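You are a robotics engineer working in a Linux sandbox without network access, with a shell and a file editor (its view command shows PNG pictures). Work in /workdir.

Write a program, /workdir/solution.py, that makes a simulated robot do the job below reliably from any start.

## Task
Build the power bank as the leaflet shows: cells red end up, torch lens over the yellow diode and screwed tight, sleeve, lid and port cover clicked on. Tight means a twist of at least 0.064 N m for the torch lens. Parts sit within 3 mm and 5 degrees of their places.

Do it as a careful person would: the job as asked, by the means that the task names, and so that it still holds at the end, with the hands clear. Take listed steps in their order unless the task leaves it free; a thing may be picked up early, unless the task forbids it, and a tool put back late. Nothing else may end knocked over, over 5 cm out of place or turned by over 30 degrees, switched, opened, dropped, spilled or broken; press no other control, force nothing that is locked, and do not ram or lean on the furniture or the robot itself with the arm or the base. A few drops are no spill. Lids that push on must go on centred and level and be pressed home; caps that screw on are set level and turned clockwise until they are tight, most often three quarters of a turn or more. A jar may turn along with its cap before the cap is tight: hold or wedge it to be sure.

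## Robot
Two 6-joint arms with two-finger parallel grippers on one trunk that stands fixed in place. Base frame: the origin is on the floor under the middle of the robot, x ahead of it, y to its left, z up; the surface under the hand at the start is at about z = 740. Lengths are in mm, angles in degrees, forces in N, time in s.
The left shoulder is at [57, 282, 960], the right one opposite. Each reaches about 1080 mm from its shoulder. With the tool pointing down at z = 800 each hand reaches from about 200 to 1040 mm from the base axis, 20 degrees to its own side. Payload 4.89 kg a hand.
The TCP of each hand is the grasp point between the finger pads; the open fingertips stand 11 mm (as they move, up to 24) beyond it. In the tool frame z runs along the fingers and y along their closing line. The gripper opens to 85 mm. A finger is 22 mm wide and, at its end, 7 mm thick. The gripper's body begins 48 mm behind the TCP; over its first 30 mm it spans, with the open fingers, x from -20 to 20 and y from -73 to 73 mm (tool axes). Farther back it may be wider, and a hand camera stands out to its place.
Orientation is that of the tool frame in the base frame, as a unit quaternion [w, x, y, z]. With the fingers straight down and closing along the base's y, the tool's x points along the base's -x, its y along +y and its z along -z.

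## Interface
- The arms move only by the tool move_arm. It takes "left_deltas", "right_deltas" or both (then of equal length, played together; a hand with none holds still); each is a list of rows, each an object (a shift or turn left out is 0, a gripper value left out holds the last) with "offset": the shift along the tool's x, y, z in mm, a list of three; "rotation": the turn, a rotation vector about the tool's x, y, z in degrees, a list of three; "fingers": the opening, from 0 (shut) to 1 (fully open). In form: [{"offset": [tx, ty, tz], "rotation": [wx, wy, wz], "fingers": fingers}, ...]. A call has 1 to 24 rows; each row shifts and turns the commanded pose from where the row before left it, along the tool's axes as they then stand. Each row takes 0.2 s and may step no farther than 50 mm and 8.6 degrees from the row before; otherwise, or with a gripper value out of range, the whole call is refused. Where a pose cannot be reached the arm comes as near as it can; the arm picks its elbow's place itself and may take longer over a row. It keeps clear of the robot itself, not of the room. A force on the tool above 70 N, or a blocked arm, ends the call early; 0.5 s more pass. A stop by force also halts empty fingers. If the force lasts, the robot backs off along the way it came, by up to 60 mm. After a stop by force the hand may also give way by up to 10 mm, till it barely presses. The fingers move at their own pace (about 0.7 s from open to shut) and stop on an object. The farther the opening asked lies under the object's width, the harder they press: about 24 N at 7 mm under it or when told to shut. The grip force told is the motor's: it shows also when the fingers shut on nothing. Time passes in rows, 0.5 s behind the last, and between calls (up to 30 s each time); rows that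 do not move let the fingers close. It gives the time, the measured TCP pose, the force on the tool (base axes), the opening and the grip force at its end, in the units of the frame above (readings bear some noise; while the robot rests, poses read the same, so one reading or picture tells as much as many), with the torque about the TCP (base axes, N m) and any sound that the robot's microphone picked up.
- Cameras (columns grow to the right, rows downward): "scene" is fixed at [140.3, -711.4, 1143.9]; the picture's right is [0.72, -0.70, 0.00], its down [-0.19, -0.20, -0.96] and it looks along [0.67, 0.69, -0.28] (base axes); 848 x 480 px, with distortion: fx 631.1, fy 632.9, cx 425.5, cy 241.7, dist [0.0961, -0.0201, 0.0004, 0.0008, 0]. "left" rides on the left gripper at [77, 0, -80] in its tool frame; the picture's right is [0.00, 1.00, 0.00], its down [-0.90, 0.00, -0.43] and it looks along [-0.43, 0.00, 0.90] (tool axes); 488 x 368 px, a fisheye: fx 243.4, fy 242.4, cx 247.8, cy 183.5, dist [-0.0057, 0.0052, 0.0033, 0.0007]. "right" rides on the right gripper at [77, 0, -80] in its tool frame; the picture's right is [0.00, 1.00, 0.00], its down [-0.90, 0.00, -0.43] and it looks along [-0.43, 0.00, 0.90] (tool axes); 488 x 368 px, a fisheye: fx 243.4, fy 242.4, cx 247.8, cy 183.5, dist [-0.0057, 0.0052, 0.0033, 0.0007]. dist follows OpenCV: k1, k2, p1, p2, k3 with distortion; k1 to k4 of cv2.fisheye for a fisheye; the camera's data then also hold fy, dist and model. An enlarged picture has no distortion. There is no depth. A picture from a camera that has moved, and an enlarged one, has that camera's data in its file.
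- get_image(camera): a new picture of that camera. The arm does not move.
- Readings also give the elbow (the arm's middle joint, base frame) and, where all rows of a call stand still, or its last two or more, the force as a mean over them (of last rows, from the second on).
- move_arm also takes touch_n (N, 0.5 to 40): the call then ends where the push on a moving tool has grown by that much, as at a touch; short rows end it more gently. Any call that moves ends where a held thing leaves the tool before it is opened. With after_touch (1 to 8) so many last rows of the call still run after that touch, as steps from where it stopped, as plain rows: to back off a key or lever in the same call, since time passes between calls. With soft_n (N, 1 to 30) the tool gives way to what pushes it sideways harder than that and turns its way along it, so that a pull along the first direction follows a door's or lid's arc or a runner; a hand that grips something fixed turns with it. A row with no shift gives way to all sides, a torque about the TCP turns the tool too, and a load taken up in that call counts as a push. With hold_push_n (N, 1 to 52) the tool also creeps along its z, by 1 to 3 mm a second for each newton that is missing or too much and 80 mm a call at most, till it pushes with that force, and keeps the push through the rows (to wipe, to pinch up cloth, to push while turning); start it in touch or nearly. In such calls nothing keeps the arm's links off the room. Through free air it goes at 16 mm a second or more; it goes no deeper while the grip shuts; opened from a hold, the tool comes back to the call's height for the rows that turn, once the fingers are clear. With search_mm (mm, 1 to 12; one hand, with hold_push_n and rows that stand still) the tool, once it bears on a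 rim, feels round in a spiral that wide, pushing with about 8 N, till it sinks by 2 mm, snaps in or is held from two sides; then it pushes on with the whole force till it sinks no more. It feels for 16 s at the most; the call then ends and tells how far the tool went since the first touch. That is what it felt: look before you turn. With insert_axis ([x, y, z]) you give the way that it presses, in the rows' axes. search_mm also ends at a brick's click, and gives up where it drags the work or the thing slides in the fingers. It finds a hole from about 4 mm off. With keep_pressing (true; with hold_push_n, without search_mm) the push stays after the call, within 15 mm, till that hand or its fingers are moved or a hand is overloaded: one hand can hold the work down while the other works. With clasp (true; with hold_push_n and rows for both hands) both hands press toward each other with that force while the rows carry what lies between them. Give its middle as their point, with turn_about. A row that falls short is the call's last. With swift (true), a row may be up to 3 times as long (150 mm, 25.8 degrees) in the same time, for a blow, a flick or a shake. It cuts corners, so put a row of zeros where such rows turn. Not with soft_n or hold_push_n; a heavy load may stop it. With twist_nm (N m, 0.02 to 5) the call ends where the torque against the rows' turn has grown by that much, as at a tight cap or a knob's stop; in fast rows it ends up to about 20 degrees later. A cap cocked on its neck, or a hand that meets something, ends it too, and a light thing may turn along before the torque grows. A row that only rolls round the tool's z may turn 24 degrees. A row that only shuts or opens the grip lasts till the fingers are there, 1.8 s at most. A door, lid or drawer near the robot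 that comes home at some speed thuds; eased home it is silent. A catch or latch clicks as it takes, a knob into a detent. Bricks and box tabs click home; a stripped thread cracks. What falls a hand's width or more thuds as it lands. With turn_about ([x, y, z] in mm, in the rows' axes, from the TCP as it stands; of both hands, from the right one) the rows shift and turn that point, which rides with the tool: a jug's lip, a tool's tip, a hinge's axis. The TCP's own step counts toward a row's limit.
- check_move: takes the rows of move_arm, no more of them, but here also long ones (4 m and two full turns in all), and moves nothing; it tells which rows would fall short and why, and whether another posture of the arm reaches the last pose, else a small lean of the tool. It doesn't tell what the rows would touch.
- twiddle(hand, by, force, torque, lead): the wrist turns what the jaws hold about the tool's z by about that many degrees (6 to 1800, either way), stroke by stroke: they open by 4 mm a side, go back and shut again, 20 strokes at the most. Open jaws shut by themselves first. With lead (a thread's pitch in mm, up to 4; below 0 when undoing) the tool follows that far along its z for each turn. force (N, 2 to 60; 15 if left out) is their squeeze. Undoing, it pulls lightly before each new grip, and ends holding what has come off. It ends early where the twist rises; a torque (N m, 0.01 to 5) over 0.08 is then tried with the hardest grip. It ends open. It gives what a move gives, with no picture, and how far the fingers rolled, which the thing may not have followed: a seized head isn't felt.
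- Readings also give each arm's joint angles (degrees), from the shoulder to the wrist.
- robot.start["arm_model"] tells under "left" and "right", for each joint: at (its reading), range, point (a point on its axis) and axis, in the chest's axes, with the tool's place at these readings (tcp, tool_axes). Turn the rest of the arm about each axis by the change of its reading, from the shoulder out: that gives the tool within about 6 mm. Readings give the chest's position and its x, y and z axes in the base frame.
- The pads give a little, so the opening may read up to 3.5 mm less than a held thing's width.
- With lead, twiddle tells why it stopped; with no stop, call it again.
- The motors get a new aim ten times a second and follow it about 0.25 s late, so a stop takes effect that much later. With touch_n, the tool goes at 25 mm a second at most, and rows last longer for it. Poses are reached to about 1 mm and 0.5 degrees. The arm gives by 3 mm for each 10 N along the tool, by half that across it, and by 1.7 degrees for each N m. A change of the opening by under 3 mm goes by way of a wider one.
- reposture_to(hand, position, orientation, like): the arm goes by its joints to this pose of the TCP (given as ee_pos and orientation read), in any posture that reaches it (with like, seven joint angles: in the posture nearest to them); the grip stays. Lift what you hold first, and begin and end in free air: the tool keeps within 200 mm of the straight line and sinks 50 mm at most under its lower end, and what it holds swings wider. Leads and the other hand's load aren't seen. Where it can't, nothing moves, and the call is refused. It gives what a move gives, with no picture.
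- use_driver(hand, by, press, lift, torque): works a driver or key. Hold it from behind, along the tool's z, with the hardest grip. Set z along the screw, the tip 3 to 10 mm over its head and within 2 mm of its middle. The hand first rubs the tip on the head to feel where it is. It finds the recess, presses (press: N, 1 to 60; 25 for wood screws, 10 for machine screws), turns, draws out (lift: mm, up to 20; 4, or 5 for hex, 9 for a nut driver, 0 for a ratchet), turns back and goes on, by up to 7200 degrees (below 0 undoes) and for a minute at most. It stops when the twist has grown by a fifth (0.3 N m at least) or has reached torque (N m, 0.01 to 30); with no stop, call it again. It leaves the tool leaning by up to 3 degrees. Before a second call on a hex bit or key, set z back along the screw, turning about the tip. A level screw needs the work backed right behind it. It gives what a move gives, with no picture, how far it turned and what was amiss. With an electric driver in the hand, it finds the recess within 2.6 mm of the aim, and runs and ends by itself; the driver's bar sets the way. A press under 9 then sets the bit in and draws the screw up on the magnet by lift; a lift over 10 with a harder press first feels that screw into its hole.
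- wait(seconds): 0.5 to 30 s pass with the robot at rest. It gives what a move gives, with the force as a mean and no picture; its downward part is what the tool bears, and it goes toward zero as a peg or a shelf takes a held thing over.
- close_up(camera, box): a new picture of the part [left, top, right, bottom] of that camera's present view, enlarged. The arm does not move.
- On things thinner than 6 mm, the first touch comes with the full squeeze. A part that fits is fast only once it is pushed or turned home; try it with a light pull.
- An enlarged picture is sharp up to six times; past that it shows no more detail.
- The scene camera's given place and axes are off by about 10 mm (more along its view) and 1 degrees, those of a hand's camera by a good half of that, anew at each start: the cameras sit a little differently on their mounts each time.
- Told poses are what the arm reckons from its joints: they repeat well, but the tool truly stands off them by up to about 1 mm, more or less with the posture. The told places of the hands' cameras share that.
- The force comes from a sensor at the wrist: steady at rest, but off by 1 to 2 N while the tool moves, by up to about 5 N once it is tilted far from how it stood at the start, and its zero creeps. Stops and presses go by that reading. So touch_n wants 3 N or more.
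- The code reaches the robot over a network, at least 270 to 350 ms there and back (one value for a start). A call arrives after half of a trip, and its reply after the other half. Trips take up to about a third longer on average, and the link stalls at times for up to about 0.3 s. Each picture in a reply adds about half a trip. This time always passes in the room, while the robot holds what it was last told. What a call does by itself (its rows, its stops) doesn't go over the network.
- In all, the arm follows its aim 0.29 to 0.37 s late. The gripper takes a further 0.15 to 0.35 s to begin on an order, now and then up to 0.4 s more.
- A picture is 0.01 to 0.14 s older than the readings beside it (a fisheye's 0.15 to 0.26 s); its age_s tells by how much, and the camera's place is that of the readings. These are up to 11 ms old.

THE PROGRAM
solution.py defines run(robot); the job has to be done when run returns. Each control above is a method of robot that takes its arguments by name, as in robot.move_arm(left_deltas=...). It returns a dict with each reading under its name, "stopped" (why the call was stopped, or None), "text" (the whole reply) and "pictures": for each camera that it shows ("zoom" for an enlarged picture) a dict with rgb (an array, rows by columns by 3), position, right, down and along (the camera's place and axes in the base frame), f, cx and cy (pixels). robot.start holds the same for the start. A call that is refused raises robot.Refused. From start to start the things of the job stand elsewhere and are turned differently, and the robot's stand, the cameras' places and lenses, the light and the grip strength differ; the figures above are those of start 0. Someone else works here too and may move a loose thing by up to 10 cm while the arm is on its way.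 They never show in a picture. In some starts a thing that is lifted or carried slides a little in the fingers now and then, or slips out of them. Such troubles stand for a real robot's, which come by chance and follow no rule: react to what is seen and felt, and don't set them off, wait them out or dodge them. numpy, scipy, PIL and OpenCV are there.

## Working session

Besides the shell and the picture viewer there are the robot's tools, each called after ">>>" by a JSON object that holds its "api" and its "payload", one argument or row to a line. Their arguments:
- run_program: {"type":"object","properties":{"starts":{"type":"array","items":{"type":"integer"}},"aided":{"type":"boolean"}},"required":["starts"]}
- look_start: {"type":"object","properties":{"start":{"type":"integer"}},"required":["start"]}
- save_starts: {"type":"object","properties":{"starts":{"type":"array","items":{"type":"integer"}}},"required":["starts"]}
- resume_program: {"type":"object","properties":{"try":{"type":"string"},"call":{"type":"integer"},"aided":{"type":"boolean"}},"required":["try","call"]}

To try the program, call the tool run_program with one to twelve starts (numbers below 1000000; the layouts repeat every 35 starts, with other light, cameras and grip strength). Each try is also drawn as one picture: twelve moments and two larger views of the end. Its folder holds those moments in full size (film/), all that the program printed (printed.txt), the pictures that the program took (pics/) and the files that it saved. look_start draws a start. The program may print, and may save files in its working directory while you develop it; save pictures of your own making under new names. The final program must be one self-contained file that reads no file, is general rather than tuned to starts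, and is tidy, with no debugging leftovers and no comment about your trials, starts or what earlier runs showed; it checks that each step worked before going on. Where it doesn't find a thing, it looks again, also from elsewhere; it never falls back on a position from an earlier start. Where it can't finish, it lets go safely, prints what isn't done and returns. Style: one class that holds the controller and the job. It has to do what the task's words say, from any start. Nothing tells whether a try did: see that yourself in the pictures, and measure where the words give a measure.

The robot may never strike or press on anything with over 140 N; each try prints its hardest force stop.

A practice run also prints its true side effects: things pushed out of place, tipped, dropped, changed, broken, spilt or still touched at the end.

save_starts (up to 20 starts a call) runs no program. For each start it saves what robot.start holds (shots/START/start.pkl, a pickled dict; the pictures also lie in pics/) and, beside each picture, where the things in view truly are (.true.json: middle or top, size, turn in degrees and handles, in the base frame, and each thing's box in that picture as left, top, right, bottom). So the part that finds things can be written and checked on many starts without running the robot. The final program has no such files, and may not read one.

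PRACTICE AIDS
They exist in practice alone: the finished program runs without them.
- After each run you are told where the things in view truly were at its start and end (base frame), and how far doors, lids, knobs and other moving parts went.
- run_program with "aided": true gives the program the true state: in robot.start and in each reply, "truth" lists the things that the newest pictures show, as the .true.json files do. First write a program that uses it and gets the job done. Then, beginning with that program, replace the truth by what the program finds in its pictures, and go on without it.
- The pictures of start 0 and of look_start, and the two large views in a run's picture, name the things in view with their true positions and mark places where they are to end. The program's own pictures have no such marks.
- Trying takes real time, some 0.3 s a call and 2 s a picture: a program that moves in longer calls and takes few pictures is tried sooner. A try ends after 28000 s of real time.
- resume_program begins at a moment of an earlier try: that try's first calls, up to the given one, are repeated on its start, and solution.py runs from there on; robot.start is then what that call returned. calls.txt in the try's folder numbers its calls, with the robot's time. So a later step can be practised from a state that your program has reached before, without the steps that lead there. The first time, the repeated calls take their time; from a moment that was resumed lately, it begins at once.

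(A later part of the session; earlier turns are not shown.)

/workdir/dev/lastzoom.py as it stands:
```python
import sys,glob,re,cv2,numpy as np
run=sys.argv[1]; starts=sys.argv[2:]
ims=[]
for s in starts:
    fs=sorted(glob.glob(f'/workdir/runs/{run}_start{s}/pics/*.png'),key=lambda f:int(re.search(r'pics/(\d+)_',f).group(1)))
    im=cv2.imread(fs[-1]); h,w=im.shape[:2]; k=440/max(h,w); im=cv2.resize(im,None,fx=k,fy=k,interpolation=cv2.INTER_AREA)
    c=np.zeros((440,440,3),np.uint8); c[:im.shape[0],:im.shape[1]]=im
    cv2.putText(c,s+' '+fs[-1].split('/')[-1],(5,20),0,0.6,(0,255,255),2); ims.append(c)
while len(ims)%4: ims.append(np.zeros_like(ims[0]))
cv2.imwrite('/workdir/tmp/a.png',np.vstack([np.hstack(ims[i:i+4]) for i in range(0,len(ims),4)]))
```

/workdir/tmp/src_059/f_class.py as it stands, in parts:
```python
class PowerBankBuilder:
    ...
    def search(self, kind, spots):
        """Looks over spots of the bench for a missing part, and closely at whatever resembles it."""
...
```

>>> {"api": "run_program", "payload": {
  "starts": [212,213,214,215,216,217,218,219,220,221,222,223]
}}

```text
start 212: the program ran to its end; ended at 1007 s after 348 calls; force stops 0; side effects: none; picture: runs/060_start212/film.png
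truly, at the start (base frame, mm): minus plate middle [760.0, -300.0, 757.0], turned -90.0 degrees; deep cell holder middle [735.0, -431.0, 763.0], turned 86.0 degrees; battery cell middle [756.0, 202.0, 780.0], turned 3.0 degrees; battery cell middle [745.0, 113.0, 780.0], turned -43.0 degrees; battery cell middle [745.0, 71.0, 780.0], turned 4.0 degrees; battery cell middle [745.0, 29.0, 780.0], turned 51.0 degrees; battery cell middle [745.0, -13.0, 780.0], turned 98.0 degrees; battery cell middle [805.0, 155.0, 780.0], turned 145.0 degrees; battery cell middle [805.0, 113.0, 780.0], turned -168.0 degrees; battery cell middle [805.0, 71.0, 780.0], turned -121.0 degrees; battery cell middle [805.0, 29.0, 780.0], turned -74.0 degrees; battery cell middle [849.0, -38.0, 780.0], turned 87.0 degrees; shallow cell holder middle [728.0, -164.0, 758.0], turned 160.0 degrees; plus plate middle [842.0, -440.0, 757.0], turned -90.0 degrees; circuit board middle [925.0, -300.0, 760.0], turned -90.0 degrees; case sleeve middle [915.0, 140.0, 785.0], turned -90.0 degrees
truly, at the end (base frame, mm): minus plate middle [866.0, -144.0, 753.0], turned -90.0 degrees; deep cell holder middle [865.0, -146.0, 769.0], turned 90.0 degrees; battery cell middle [854.0, -189.0, 786.0], turned -22.0 degrees; battery cell middle [854.0, -146.0, 786.0], turned -68.0 degrees; battery cell middle [854.0, -103.0, 786.0], turned -20.0 degrees; battery cell middle [876.0, -167.0, 786.0], turned 33.0 degrees; battery cell middle [876.0, -124.0, 786.0], turned 76.0 degrees; battery cell middle [854.0, -168.0, 786.0], turned 133.0 degrees; battery cell middle [854.0, -125.0, 786.0], turned 161.0 degrees; battery cell middle [875.0, -189.0, 786.0], turned -156.0 degrees; battery cell middle [876.0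, -146.0, 786.0], turned -115.0 degrees; battery cell middle [876.0, -102.0, 786.0], turned 99.0 degrees; shallow cell holder middle [865.0, -146.0, 819.0], turned -90.0 degrees; plus plate middle [865.0, -146.0, 822.0], turned -90.0 degrees; circuit board middle [865.0, -146.0, 826.0], turned -90.0 degrees; case sleeve middle [865.0, -145.0, 795.0], turned -90.0 degrees
Trying again: the lid could not be reached.
The power bank is built.

start 213: the program ran to its end; ended at 853 s after 320 calls; force stops 0; side effects: none; picture: runs/060_start213/film.png
truly, at the start (base frame, mm): minus plate middle [760.0, -150.0, 757.0], turned -90.0 degrees; deep cell holder middle [732.0, -280.0, 763.0], turned 108.0 degrees; battery cell middle [745.0, 305.0, 780.0], turned -90.0 degrees; battery cell middle [745.0, 263.0, 780.0], turned -43.0 degrees; battery cell middle [745.0, 221.0, 780.0], turned 4.0 degrees; battery cell middle [745.0, 179.0, 780.0], turned 51.0 degrees; battery cell middle [745.0, 137.0, 780.0], turned 98.0 degrees; battery cell middle [805.0, 305.0, 780.0], turned 145.0 degrees; battery cell middle [805.0, 263.0, 780.0], turned -168.0 degrees; battery cell middle [805.0, 221.0, 780.0], turned -121.0 degrees; battery cell middle [805.0, 179.0, 780.0], turned -74.0 degrees; battery cell middle [805.0, 137.0, 780.0], turned -27.0 degrees; shallow cell holder middle [647.0, -116.0, 750.0], turned 101.0 degrees; plus plate middle [842.0, -290.0, 757.0], turned -90.0 degrees; circuit board middle [925.0, -150.0, 760.0], turned -90.0 degrees; case sleeve middle [915.0, 290.0, 785.0], turned -90.0 degrees
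truly, at the end (base frame, mm): minus plate middle [865.0, 5.0, 753.0], turned -91.0 degrees; deep cell holder middle [864.0, 5.0, 769.0], turned 90.0 degrees; battery cell middle [853.0, -38.0, 786.0], turned -105.0 degrees; battery cell middle [853.0, 5.0, 786.0], turned -101.0 degrees; battery cell middle [854.0, 48.0, 786.0], turned 38.0 degrees; battery cell middle [875.0, -17.0, 786.0], turned 73.0 degrees; battery cell middle [875.0, 26.0, 786.0], turned 119.0 degrees; battery cell middle [854.0, -17.0, 786.0], turned 132.0 degrees; battery cell middle [854.0, 26.0, 786.0], turned -139.0 degrees; battery cell middle [874.0, -38.0, 786.0], turned -112.0 degrees; battery cell middle [875.0, 5.0, 786.0], turned -66.0 degrees; battery cell middle [875.0, 47.0, 786.0], turned -17.0 degrees; shallow cell holder middle [864.0, 5.0, 819.0], turned 90.0 degrees; plus plate middle [865.0, 4.0, 822.0], turned -91.0 degrees; circuit board middle [864.0, 4.0, 826.0], turned -91.0 degrees; case sleeve middle [865.0, 5.0, 795.0], turned -90.0 degrees
The power bank is built.

start 214: the program ran to its end; ended at 993 s after 343 calls; force stops 0; side effects: none; picture: runs/060_start214/film.png
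truly, at the start (base frame, mm): minus plate middle [760.0, -200.0, 757.0], turned -90.0 degrees; deep cell holder middle [651.0, -59.0, 759.0], turned 165.0 degrees; battery cell middle [745.0, 255.0, 780.0], turned -90.0 degrees; battery cell middle [745.0, 213.0, 780.0], turned -43.0 degrees; battery cell middle [745.0, 171.0, 780.0], turned 4.0 degrees; battery cell middle [745.0, 129.0, 780.0], turned 51.0 degrees; battery cell middle [745.0, 87.0, 780.0], turned 98.0 degrees; battery cell middle [805.0, 255.0, 780.0], turned 145.0 degrees; battery cell middle [805.0, 213.0, 780.0], turned -168.0 degrees; battery cell middle [805.0, 171.0, 780.0], turned -121.0 degrees; battery cell middle [805.0, 129.0, 780.0], turned -74.0 degrees; battery cell middle [805.0, 87.0, 780.0], turned -27.0 degrees; shallow cell holder middle [623.0, -176.0, 750.0], turned 116.0 degrees; plus plate middle [842.0, -340.0, 757.0], turned -90.0 degrees; circuit board middle [925.0, -200.0, 760.0], turned -90.0 degrees; case sleeve middle [925.0, 246.0, 785.0], turned -33.0 degrees
truly, at the end (base frame, mm): minus plate middle [866.0, -44.0, 753.0], turned -91.0 degrees; deep cell holder middle [865.0, -45.0, 769.0], turned -90.0 degrees; battery cell middle [853.0, -88.0, 786.0], turned -120.0 degrees; battery cell middle [854.0, -45.0, 786.0], turned -27.0 degrees; battery cell middle [854.0, -2.0, 786.0], turned -21.0 degrees; battery cell middle [876.0, -67.0, 786.0], turned 29.0 degrees; battery cell middle [875.0, -24.0, 786.0], turned 88.0 degrees; battery cell middle [854.0, -66.0, 786.0], turned 118.0 degrees; battery cell middle [854.0, -23.0, 786.0], turned -153.0 degrees; battery cell middle [875.0, -88.0, 786.0], turned -156.0 degrees; battery cell middle [875.0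, -45.0, 786.0], turned -113.0 degrees; battery cell middle [876.0, -2.0, 786.0], turned -47.0 degrees; shallow cell holder middle [865.0, -45.0, 819.0], turned 90.0 degrees; plus plate middle [864.0, -45.0, 822.0], turned -90.0 degrees; circuit board middle [865.0, -45.0, 826.0], turned -90.0 degrees; case sleeve middle [865.0, -45.0, 795.0], turned -91.0 degrees
Trying again: the deep holder was not caught.
The power bank is built.

start 215: the program ran to its end; ended at 897 s after 329 calls; force stops 0; side effects: none; picture: runs/060_start215/film.png
truly, at the start (base frame, mm): minus plate middle [760.0, -200.0, 757.0], turned -90.0 degrees; deep cell holder middle [682.0, -25.0, 760.0], turned 102.0 degrees; battery cell middle [745.0, 255.0, 780.0], turned -90.0 degrees; battery cell middle [745.0, 213.0, 780.0], turned -43.0 degrees; battery cell middle [745.0, 171.0, 780.0], turned 4.0 degrees; battery cell middle [745.0, 129.0, 780.0], turned 51.0 degrees; battery cell middle [745.0, 87.0, 780.0], turned 98.0 degrees; battery cell middle [805.0, 255.0, 780.0], turned 145.0 degrees; battery cell middle [805.0, 213.0, 780.0], turned -168.0 degrees; battery cell middle [805.0, 171.0, 780.0], turned -121.0 degrees; battery cell middle [805.0, 129.0, 780.0], turned -74.0 degrees; battery cell middle [805.0, 87.0, 780.0], turned -27.0 degrees; shallow cell holder middle [842.0, -200.0, 758.0], turned -90.0 degrees; plus plate middle [842.0, -340.0, 757.0], turned -90.0 degrees; circuit board middle [925.0, -200.0, 760.0], turned -90.0 degrees; case sleeve middle [915.0, 240.0, 785.0], turned -90.0 degrees
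truly, at the end (base frame, mm): minus plate middle [865.0, -45.0, 753.0], turned -91.0 degrees; deep cell holder middle [864.0, -46.0, 769.0], turned 89.0 degrees; battery cell middle [853.0, -88.0, 786.0], turned -120.0 degrees; battery cell middle [854.0, -46.0, 786.0], turned -25.0 degrees; battery cell middle [854.0, -3.0, 786.0], turned -21.0 degrees; battery cell middle [875.0, -67.0, 786.0], turned 31.0 degrees; battery cell middle [875.0, -24.0, 786.0], turned 88.0 degrees; battery cell middle [853.0, -67.0, 786.0], turned 118.0 degrees; battery cell middle [854.0, -24.0, 786.0], turned -156.0 degrees; battery cell middle [874.0, -89.0, 786.0], turned -155.0 degrees; battery cell middle [875.0, -46.0, 786.0], turned -114.0 degrees; shallow cell holder middle [864.0, -46.0, 819.0], turned -91.0 degrees; plus plate middle [865.0, -46.0, 822.0], turned -91.0 degrees; circuit board middle [864.0, -46.0, 826.0], turned -91.0 degrees; case sleeve middle [865.0, -45.0, 795.0], turned -91.0 degrees; top lid middle [865.0, -45.0, 836.0], turned -91.0 degrees
The power bank is built.

start 216: the program ran to its end; ended at 975 s after 352 calls; force stops 0; side effects: none; picture: runs/060_start216/film.png
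truly, at the start (base frame, mm): minus plate middle [760.0, -200.0, 757.0], turned -90.0 degrees; deep cell holder middle [631.0, -112.0, 755.0], turned 52.0 degrees; battery cell middle [745.0, 255.0, 780.0], turned -90.0 degrees; battery cell middle [745.0, 213.0, 780.0], turned -43.0 degrees; battery cell middle [745.0, 171.0, 780.0], turned 4.0 degrees; battery cell middle [745.0, 129.0, 780.0], turned 51.0 degrees; battery cell middle [745.0, 87.0, 780.0], turned 98.0 degrees; battery cell middle [805.0, 255.0, 780.0], turned 145.0 degrees; battery cell middle [1076.0, 232.0, 772.0], turned -148.0 degrees; battery cell middle [805.0, 171.0, 780.0], turned -121.0 degrees; battery cell middle [805.0, 129.0, 780.0], turned -74.0 degrees; battery cell middle [805.0, 87.0, 780.0], turned -27.0 degrees; shallow cell holder middle [645.0, 12.0, 750.0], turned 28.0 degrees; plus plate middle [842.0, -340.0, 757.0], turned -90.0 degrees; circuit board middle [925.0, -200.0, 760.0], turned -90.0 degrees; case sleeve middle [915.0, 240.0, 785.0], turned -90.0 degrees
truly, at the end (base frame, mm): minus plate middle [866.0, -44.0, 753.0], turned -91.0 degrees; deep cell holder middle [865.0, -45.0, 769.0], turned 90.0 degrees; battery cell middle [853.0, -66.0, 786.0], turned -120.0 degrees; battery cell middle [854.0, -23.0, 786.0], turned -26.0 degrees; battery cell middle [854.0, -2.0, 786.0], turned -21.0 degrees; battery cell middle [875.0, -67.0, 786.0], turned 30.0 degrees; battery cell middle [875.0, -24.0, 786.0], turned 89.0 degrees; battery cell middle [854.0, -45.0, 786.0], turned 118.0 degrees; battery cell middle [853.0, -88.0, 786.0], turned -160.0 degrees; battery cell middle [875.0, -88.0, 786.0], turned -129.0 degrees; battery cell middle [875.0, -45.0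, 786.0], turned -114.0 degrees; battery cell middle [875.0, -2.0, 786.0], turned -48.0 degrees; shallow cell holder middle [865.0, -45.0, 819.0], turned 90.0 degrees; plus plate middle [864.0, -45.0, 822.0], turned -90.0 degrees; circuit board middle [864.0, -45.0, 826.0], turned -90.0 degrees; case sleeve middle [865.0, -45.0, 795.0], turned -90.0 degrees
The power bank is built.

start 217: the program ran to its end; ended at 981 s after 357 calls; force stops 0; side effects: none; picture: runs/060_start217/film.png
truly, at the start (base frame, mm): minus plate middle [760.0, -100.0, 757.0], turned -90.0 degrees; deep cell holder middle [698.0, -246.0, 762.0], turned -109.0 degrees; battery cell middle [750.0, 383.0, 780.0], turned -8.0 degrees; battery cell middle [745.0, 313.0, 780.0], turned -43.0 degrees; battery cell middle [745.0, 271.0, 780.0], turned 4.0 degrees; battery cell middle [745.0, 229.0, 780.0], turned 51.0 degrees; battery cell middle [745.0, 187.0, 780.0], turned 98.0 degrees; battery cell middle [805.0, 355.0, 780.0], turned 145.0 degrees; battery cell middle [805.0, 313.0, 780.0], turned -168.0 degrees; battery cell middle [805.0, 271.0, 780.0], turned -121.0 degrees; battery cell middle [805.0, 229.0, 780.0], turned -74.0 degrees; battery cell middle [805.0, 187.0, 780.0], turned -27.0 degrees; shallow cell holder middle [842.0, -100.0, 758.0], turned -90.0 degrees; plus plate middle [842.0, -240.0, 757.0], turned -90.0 degrees; circuit board middle [925.0, -100.0, 760.0], turned -90.0 degrees; case sleeve middle [915.0, 340.0, 785.0], turned -90.0 degrees
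truly, at the end (base frame, mm): minus plate middle [866.0, 54.0, 753.0], turned -91.0 degrees; deep cell holder middle [866.0, 55.0, 769.0], turned -90.0 degrees; battery cell middle [855.0, 12.0, 786.0], turned -38.0 degrees; battery cell middle [855.0, 55.0, 786.0], turned -55.0 degrees; battery cell middle [855.0, 98.0, 786.0], turned 40.0 degrees; battery cell middle [877.0, 33.0, 786.0], turned 33.0 degrees; battery cell middle [877.0, 76.0, 786.0], turned 83.0 degrees; battery cell middle [855.0, 33.0, 786.0], turned 132.0 degrees; battery cell middle [855.0, 76.0, 786.0], turned 131.0 degrees; battery cell middle [876.0, 12.0, 786.0], turned -112.0 degrees; battery cell middle [877.0, 54.0, 786.0], turned -83.0 degrees; battery cell middle [877.0, 97.0, 786.0], turned -40.0 degrees; shallow cell holder middle [866.0, 55.0, 819.0], turned -90.0 degrees; plus plate middle [866.0, 55.0, 822.0], turned -90.0 degrees; circuit board middle [866.0, 55.0, 826.0], turned -91.0 degrees; case sleeve middle [865.0, 55.0, 795.0], turned -90.0 degrees
The power bank is built.

start 218: the program ran to its end; ended at 955 s after 350 calls; force stops 0; side effects: none; picture: runs/060_start218/film.png
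truly, at the start (base frame, mm): minus plate middle [760.0, -100.0, 757.0], turned -90.0 degrees; deep cell holder middle [632.0, -165.0, 755.0], turned -69.0 degrees; battery cell middle [745.0, 355.0, 780.0], turned -90.0 degrees; battery cell middle [745.0, 313.0, 780.0], turned -43.0 degrees; battery cell middle [745.0, 271.0, 780.0], turned 4.0 degrees; battery cell middle [745.0, 229.0, 780.0], turned 51.0 degrees; battery cell middle [745.0, 187.0, 780.0], turned 98.0 degrees; battery cell middle [805.0, 355.0, 780.0], turned 145.0 degrees; battery cell middle [805.0, 313.0, 780.0], turned -168.0 degrees; battery cell middle [805.0, 271.0, 780.0], turned -121.0 degrees; battery cell middle [805.0, 229.0, 780.0], turned -74.0 degrees; battery cell middle [805.0, 187.0, 780.0], turned -27.0 degrees; shallow cell holder middle [751.0, 40.0, 758.0], turned -104.0 degrees; plus plate middle [842.0, -240.0, 757.0], turned -90.0 degrees; circuit board middle [925.0, -100.0, 760.0], turned -90.0 degrees; case sleeve middle [915.0, 340.0, 785.0], turned -90.0 degrees
truly, at the end (base frame, mm): minus plate middle [866.0, 55.0, 753.0], turned -90.0 degrees; deep cell holder middle [866.0, 54.0, 769.0], turned -90.0 degrees; battery cell middle [855.0, 12.0, 786.0], turned -112.0 degrees; battery cell middle [855.0, 55.0, 786.0], turned -101.0 degrees; battery cell middle [855.0, 98.0, 786.0], turned 40.0 degrees; battery cell middle [876.0, 33.0, 786.0], turned 33.0 degrees; battery cell middle [877.0, 76.0, 786.0], turned 84.0 degrees; battery cell middle [855.0, 33.0, 786.0], turned 133.0 degrees; battery cell middle [855.0, 76.0, 786.0], turned 131.0 degrees; battery cell middle [876.0, 12.0, 786.0], turned -112.0 degrees; battery cell middle [877.0, 55.0, 786.0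], turned -84.0 degrees; battery cell middle [877.0, 98.0, 786.0], turned -42.0 degrees; shallow cell holder middle [866.0, 54.0, 819.0], turned -90.0 degrees; plus plate middle [866.0, 54.0, 822.0], turned -90.0 degrees; circuit board middle [866.0, 54.0, 826.0], turned -90.0 degrees; case sleeve middle [865.0, 55.0, 795.0], turned -90.0 degrees
The power bank is built.

start 219: the program ran to its end; ended at 919 s after 319 calls; force stops 0; side effects: none; picture: runs/060_start219/film.png
truly, at the start (base frame, mm): minus plate middle [760.0, -200.0, 757.0], turned -90.0 degrees; deep cell holder middle [760.0, -340.0, 763.0], turned -90.0 degrees; battery cell middle [745.0, 255.0, 780.0], turned -90.0 degrees; battery cell middle [745.0, 213.0, 780.0], turned -43.0 degrees; battery cell middle [745.0, 171.0, 780.0], turned 4.0 degrees; battery cell middle [745.0, 129.0, 780.0], turned 51.0 degrees; battery cell middle [745.0, 87.0, 780.0], turned 98.0 degrees; battery cell middle [805.0, 255.0, 780.0], turned 145.0 degrees; battery cell middle [805.0, 213.0, 780.0], turned -168.0 degrees; battery cell middle [805.0, 171.0, 780.0], turned -121.0 degrees; battery cell middle [805.0, 129.0, 780.0], turned -74.0 degrees; battery cell middle [805.0, 87.0, 780.0], turned -27.0 degrees; shallow cell holder middle [707.0, -73.0, 758.0], turned 27.0 degrees; plus plate middle [842.0, -340.0, 757.0], turned -90.0 degrees; circuit board middle [925.0, -200.0, 760.0], turned -90.0 degrees; case sleeve middle [915.0, 240.0, 785.0], turned -90.0 degrees
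truly, at the end (base frame, mm): minus plate middle [865.0, -45.0, 753.0], turned -90.0 degrees; deep cell holder middle [864.0, -46.0, 769.0], turned -90.0 degrees; battery cell middle [854.0, -89.0, 786.0], turned -120.0 degrees; battery cell middle [854.0, -46.0, 786.0], turned -27.0 degrees; battery cell middle [854.0, -3.0, 786.0], turned -21.0 degrees; battery cell middle [875.0, -68.0, 786.0], turned 29.0 degrees; battery cell middle [875.0, -25.0, 786.0], turned 89.0 degrees; battery cell middle [853.0, -67.0, 786.0], turned 116.0 degrees; battery cell middle [854.0, -25.0, 786.0], turned -154.0 degrees; battery cell middle [875.0, -89.0, 786.0], turned -155.0 degrees; battery cell middle [875.0, -46.0, 786.0], turned -112.0 degrees; battery cell middle [876.0, -3.0, 786.0], turned -47.0 degrees; shallow cell holder middle [865.0, -46.0, 819.0], turned 90.0 degrees; plus plate middle [865.0, -46.0, 822.0], turned -90.0 degrees; circuit board middle [865.0, -46.0, 826.0], turned -90.0 degrees; case sleeve middle [865.0, -45.0, 795.0], turned -90.0 degrees
The power bank is built.

start 220: the program ran to its end; ended at 932 s after 336 calls; force stops 0; side effects: none; picture: runs/060_start220/film.png
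truly, at the start (base frame, mm): minus plate middle [810.0, -300.0, 757.0], turned -90.0 degrees; deep cell holder middle [787.0, -432.0, 763.0], turned 159.0 degrees; battery cell middle [795.0, 155.0, 780.0], turned -90.0 degrees; battery cell middle [795.0, 113.0, 780.0], turned -43.0 degrees; battery cell middle [795.0, 71.0, 780.0], turned 4.0 degrees; battery cell middle [795.0, 29.0, 780.0], turned 51.0 degrees; battery cell middle [795.0, -13.0, 780.0], turned 98.0 degrees; battery cell middle [855.0, 155.0, 780.0], turned 145.0 degrees; battery cell middle [855.0, 113.0, 780.0], turned -168.0 degrees; battery cell middle [855.0, 71.0, 780.0], turned -121.0 degrees; battery cell middle [855.0, 29.0, 780.0], turned -74.0 degrees; battery cell middle [855.0, -13.0, 780.0], turned -27.0 degrees; shallow cell holder middle [701.0, -84.0, 750.0], turned -83.0 degrees; plus plate middle [892.0, -440.0, 757.0], turned -90.0 degrees; circuit board middle [975.0, -300.0, 760.0], turned -90.0 degrees; case sleeve middle [965.0, 140.0, 785.0], turned -90.0 degrees
truly, at the end (base frame, mm): minus plate middle [915.0, -144.0, 753.0], turned -90.0 degrees; deep cell holder middle [915.0, -145.0, 769.0], turned -90.0 degrees; battery cell middle [904.0, -187.0, 786.0], turned -112.0 degrees; battery cell middle [904.0, -144.0, 786.0], turned -63.0 degrees; battery cell middle [904.0, -102.0, 786.0], turned -22.0 degrees; battery cell middle [925.0, -166.0, 786.0], turned 30.0 degrees; battery cell middle [903.0, -166.0, 786.0], turned 133.0 degrees; battery cell middle [904.0, -123.0, 786.0], turned 160.0 degrees; battery cell middle [925.0, -188.0, 786.0], turned -156.0 degrees; battery cell middle [925.0, -145.0, 786.0], turned -112.0 degrees; battery cell middle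 [925.0, -101.0, 786.0], turned -61.0 degrees; shallow cell holder middle [915.0, -145.0, 819.0], turned -90.0 degrees; plus plate middle [915.0, -145.0, 822.0], turned -90.0 degrees; case sleeve middle [915.0, -145.0, 795.0], turned -90.0 degrees; top lid middle [915.0, -145.0, 836.0], turned -91.0 degrees; torch lens middle [915.0, -183.0, 847.0], turned 148.0 degrees
The power bank is built.

start 221: the program ran to its end; ended at 1005 s after 353 calls; force stops 0; side effects: none; picture: runs/060_start221/film.png
truly, at the start (base frame, mm): minus plate middle [810.0, -300.0, 757.0], turned -90.0 degrees; deep cell holder middle [766.0, -420.0, 763.0], turned 139.0 degrees; battery cell middle [795.0, 155.0, 780.0], turned -90.0 degrees; battery cell middle [795.0, 113.0, 780.0], turned -43.0 degrees; battery cell middle [795.0, 71.0, 780.0], turned 4.0 degrees; battery cell middle [795.0, 29.0, 780.0], turned 51.0 degrees; battery cell middle [795.0, -13.0, 780.0], turned 98.0 degrees; battery cell middle [855.0, 155.0, 780.0], turned 145.0 degrees; battery cell middle [855.0, 113.0, 780.0], turned -168.0 degrees; battery cell middle [855.0, 71.0, 780.0], turned -121.0 degrees; battery cell middle [855.0, 29.0, 780.0], turned -74.0 degrees; battery cell middle [855.0, -13.0, 780.0], turned -27.0 degrees; shallow cell holder middle [797.0, -94.0, 758.0], turned 156.0 degrees; plus plate middle [892.0, -440.0, 757.0], turned -90.0 degrees; circuit board middle [975.0, -300.0, 760.0], turned -90.0 degrees; case sleeve middle [965.0, 140.0, 785.0], turned -90.0 degrees
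truly, at the end (base frame, mm): minus plate middle [917.0, -144.0, 753.0], turned -90.0 degrees; deep cell holder middle [915.0, -145.0, 769.0], turned -90.0 degrees; battery cell middle [904.0, -188.0, 786.0], turned -112.0 degrees; battery cell middle [904.0, -145.0, 786.0], turned -71.0 degrees; battery cell middle [904.0, -103.0, 786.0], turned -19.0 degrees; battery cell middle [925.0, -167.0, 786.0], turned 31.0 degrees; battery cell middle [925.0, -124.0, 786.0], turned 76.0 degrees; battery cell middle [904.0, -167.0, 786.0], turned 135.0 degrees; battery cell middle [904.0, -124.0, 786.0], turned 161.0 degrees; battery cell middle [925.0, -189.0, 786.0], turned -157.0 degrees; battery cell middle [925.0, -145.0, 786.0], turned -113.0 degrees; battery cell middle [926.0, -102.0, 786.0], turned -65.0 degrees; shallow cell holder middle [915.0, -145.0, 819.0], turned -90.0 degrees; plus plate middle [915.0, -146.0, 822.0], turned -90.0 degrees; circuit board middle [915.0, -146.0, 826.0], turned -90.0 degrees; case sleeve middle [915.0, -145.0, 795.0], turned -91.0 degrees
Trying again: the lid left the fingers.
The power bank is built.

start 222: the program ran to its end; ended at 888 s after 317 calls; force stops 0; side effects: none; picture: runs/060_start222/film.png
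truly, at the start (base frame, mm): minus plate middle [760.0, -150.0, 757.0], turned -90.0 degrees; deep cell holder middle [621.0, -53.0, 755.0], turned -156.0 degrees; battery cell middle [745.0, 305.0, 780.0], turned -90.0 degrees; battery cell middle [745.0, 263.0, 780.0], turned -43.0 degrees; battery cell middle [745.0, 221.0, 780.0], turned 4.0 degrees; battery cell middle [745.0, 179.0, 780.0], turned 51.0 degrees; battery cell middle [745.0, 137.0, 780.0], turned 98.0 degrees; battery cell middle [805.0, 305.0, 780.0], turned 145.0 degrees; battery cell middle [805.0, 263.0, 780.0], turned -168.0 degrees; battery cell middle [805.0, 221.0, 780.0], turned -121.0 degrees; battery cell middle [805.0, 179.0, 780.0], turned -74.0 degrees; battery cell middle [805.0, 137.0, 780.0], turned -27.0 degrees; shallow cell holder middle [684.0, 66.0, 755.0], turned -100.0 degrees; plus plate middle [842.0, -290.0, 757.0], turned -90.0 degrees; circuit board middle [925.0, -150.0, 760.0], turned -90.0 degrees; case sleeve middle [915.0, 290.0, 785.0], turned -90.0 degrees
truly, at the end (base frame, mm): minus plate middle [865.0, 5.0, 753.0], turned -90.0 degrees; deep cell holder middle [865.0, 5.0, 769.0], turned -90.0 degrees; battery cell middle [854.0, -38.0, 786.0], turned -106.0 degrees; battery cell middle [854.0, 6.0, 786.0], turned -11.0 degrees; battery cell middle [855.0, 48.0, 786.0], turned 40.0 degrees; battery cell middle [875.0, -17.0, 786.0], turned 75.0 degrees; battery cell middle [876.0, 27.0, 786.0], turned 121.0 degrees; battery cell middle [854.0, -16.0, 786.0], turned 131.0 degrees; battery cell middle [854.0, 27.0, 786.0], turned -139.0 degrees; battery cell middle [875.0, -38.0, 786.0], turned -112.0 degrees; battery cell middle [876.0, 5.0,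 786.0], turned -69.0 degrees; battery cell middle [876.0, 48.0, 786.0], turned -19.0 degrees; shallow cell holder middle [865.0, 5.0, 819.0], turned -90.0 degrees; plus plate middle [865.0, 6.0, 822.0], turned -90.0 degrees; circuit board middle [865.0, 6.0, 826.0], turned -90.0 degrees; case sleeve middle [865.0, 5.0, 795.0], turned -90.0 degrees
The power bank is built.

start 223: the program ran to its end; ended at 1208 s after 412 calls; force stops 0; side effects: none; picture: runs/060_start223/film.png
truly, at the start (base frame, mm): minus plate middle [760.0, -200.0, 757.0], turned -90.0 degrees; deep cell holder middle [660.0, -331.0, 760.0], turned 167.0 degrees; battery cell middle [745.0, 255.0, 780.0], turned -90.0 degrees; battery cell middle [745.0, 213.0, 780.0], turned -43.0 degrees; battery cell middle [745.0, 171.0, 780.0], turned 4.0 degrees; battery cell middle [745.0, 129.0, 780.0], turned 51.0 degrees; battery cell middle [745.0, 87.0, 780.0], turned 98.0 degrees; battery cell middle [805.0, 255.0, 780.0], turned 145.0 degrees; battery cell middle [805.0, 213.0, 780.0], turned -168.0 degrees; battery cell middle [805.0, 171.0, 780.0], turned -121.0 degrees; battery cell middle [805.0, 129.0, 780.0], turned -74.0 degrees; battery cell middle [805.0, 87.0, 780.0], turned -27.0 degrees; shallow cell holder middle [710.0, -85.0, 758.0], turned 164.0 degrees; plus plate middle [842.0, -340.0, 757.0], turned -90.0 degrees; circuit board middle [925.0, -200.0, 760.0], turned -90.0 degrees; case sleeve middle [915.0, 240.0, 785.0], turned -90.0 degrees
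truly, at the end (base frame, mm): minus plate middle [865.0, -46.0, 753.0], turned -90.0 degrees; deep cell holder middle [865.0, -45.0, 769.0], turned -90.0 degrees; battery cell middle [854.0, -88.0, 786.0], turned -121.0 degrees; battery cell middle [854.0, -45.0, 786.0], turned -70.0 degrees; battery cell middle [854.0, -24.0, 786.0], turned -22.0 degrees; battery cell middle [876.0, -67.0, 786.0], turned 30.0 degrees; battery cell middle [854.0, -67.0, 786.0], turned 116.0 degrees; battery cell middle [855.0, -2.0, 786.0], turned -154.0 degrees; battery cell middle [876.0, -89.0, 786.0], turned -154.0 degrees; battery cell middle [876.0, -45.0, 786.0], turned -111.0 degrees; shallow cell holder middle [865.0, -45.0, 819.0], turned -90.0 degrees; plus plate middle [865.0, -46.0, 822.0], turned -90.0 degrees; circuit board middle [865.0, -46.0, 826.0], turned -90.0 degrees; case sleeve middle [865.0, -45.0, 795.0], turned -90.0 degrees; top lid middle [865.0, -45.0, 836.0], turned -90.0 degrees; torch lens middle [865.0, -83.0, 847.0], turned -9.0 degrees
Trying again: the deep holder left the fingers.
Trying again: the cell left the fingers.
Trying again: the cell was not seen in the fingers.
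Trying again: the lid is not fast yet.
The power bank is built.
```

```bash
cd /workdir; python dev/lastzoom.py 060 212 213 214 215 216 217 218 219 220 221 222 223
```

```text
(no output)
```

View /workdir/tmp/a.png

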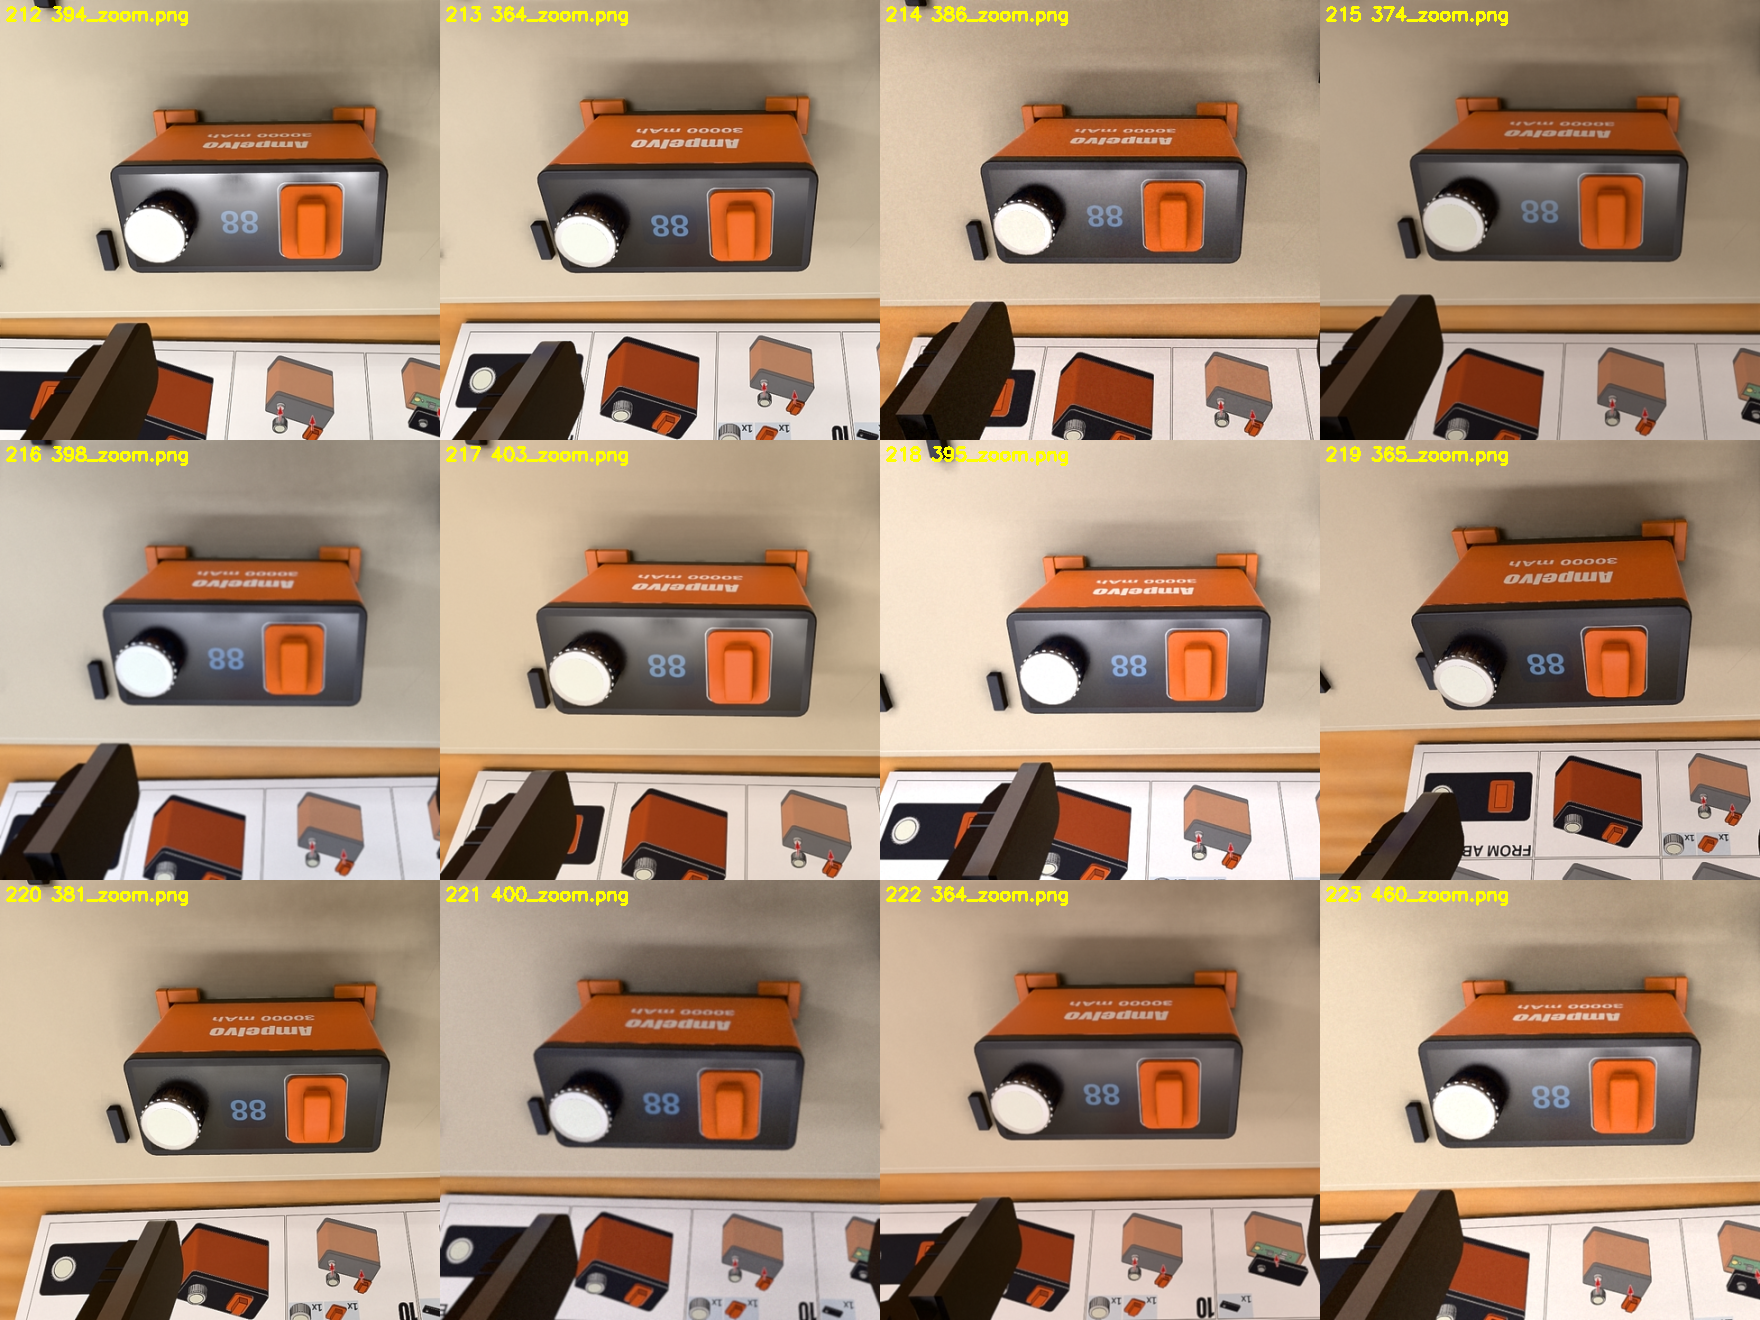

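```bash
cd /workdir; cat > dev/lastn.py <<'EOF'
import sys,glob,re,cv2,numpy as np
run=sys.argv[1]; a,b=map(int,sys.argv[2].split(':')); starts=sys.argv[3:]
S=220; rows=[]
for s in starts:
    fs=sorted(glob.glob(f'/workdir/runs/{run}_start{s}/pics/*_zoom.png'),key=lambda f:int(re.search(r'pics/(\d+)_',f).group(1)))[-a:(-b or None)]
    ims=[]
    for f in fs:
        im=cv2.imread(f); h,w=im.shape[:2]; k=S/max(h,w); im=cv2.resize(im,None,fx=k,fy=k,interpolation=cv2.INTER_AREA)
        c=np.zeros((S,S,3),np.uint8); c[:im.shape[0],:im.shape[1]]=im[:S,:S]
        cv2.putText(c,s+' '+f.split('/')[-1][:3],(5,15),0,0.5,(0,255,255),2); ims.append(c)
    while len(ims)%8: ims.append(np.zeros_like(ims[0]))
    rows+= [np.hstack(ims[i:i+8]) for i in range(0,len(ims),8)]
cv2.imwrite('/workdir/tmp/a.png',np.vstack(rows))
EOF
python dev/lastn.py 060 28:12 215 220 223
```

```text
(no output)
```

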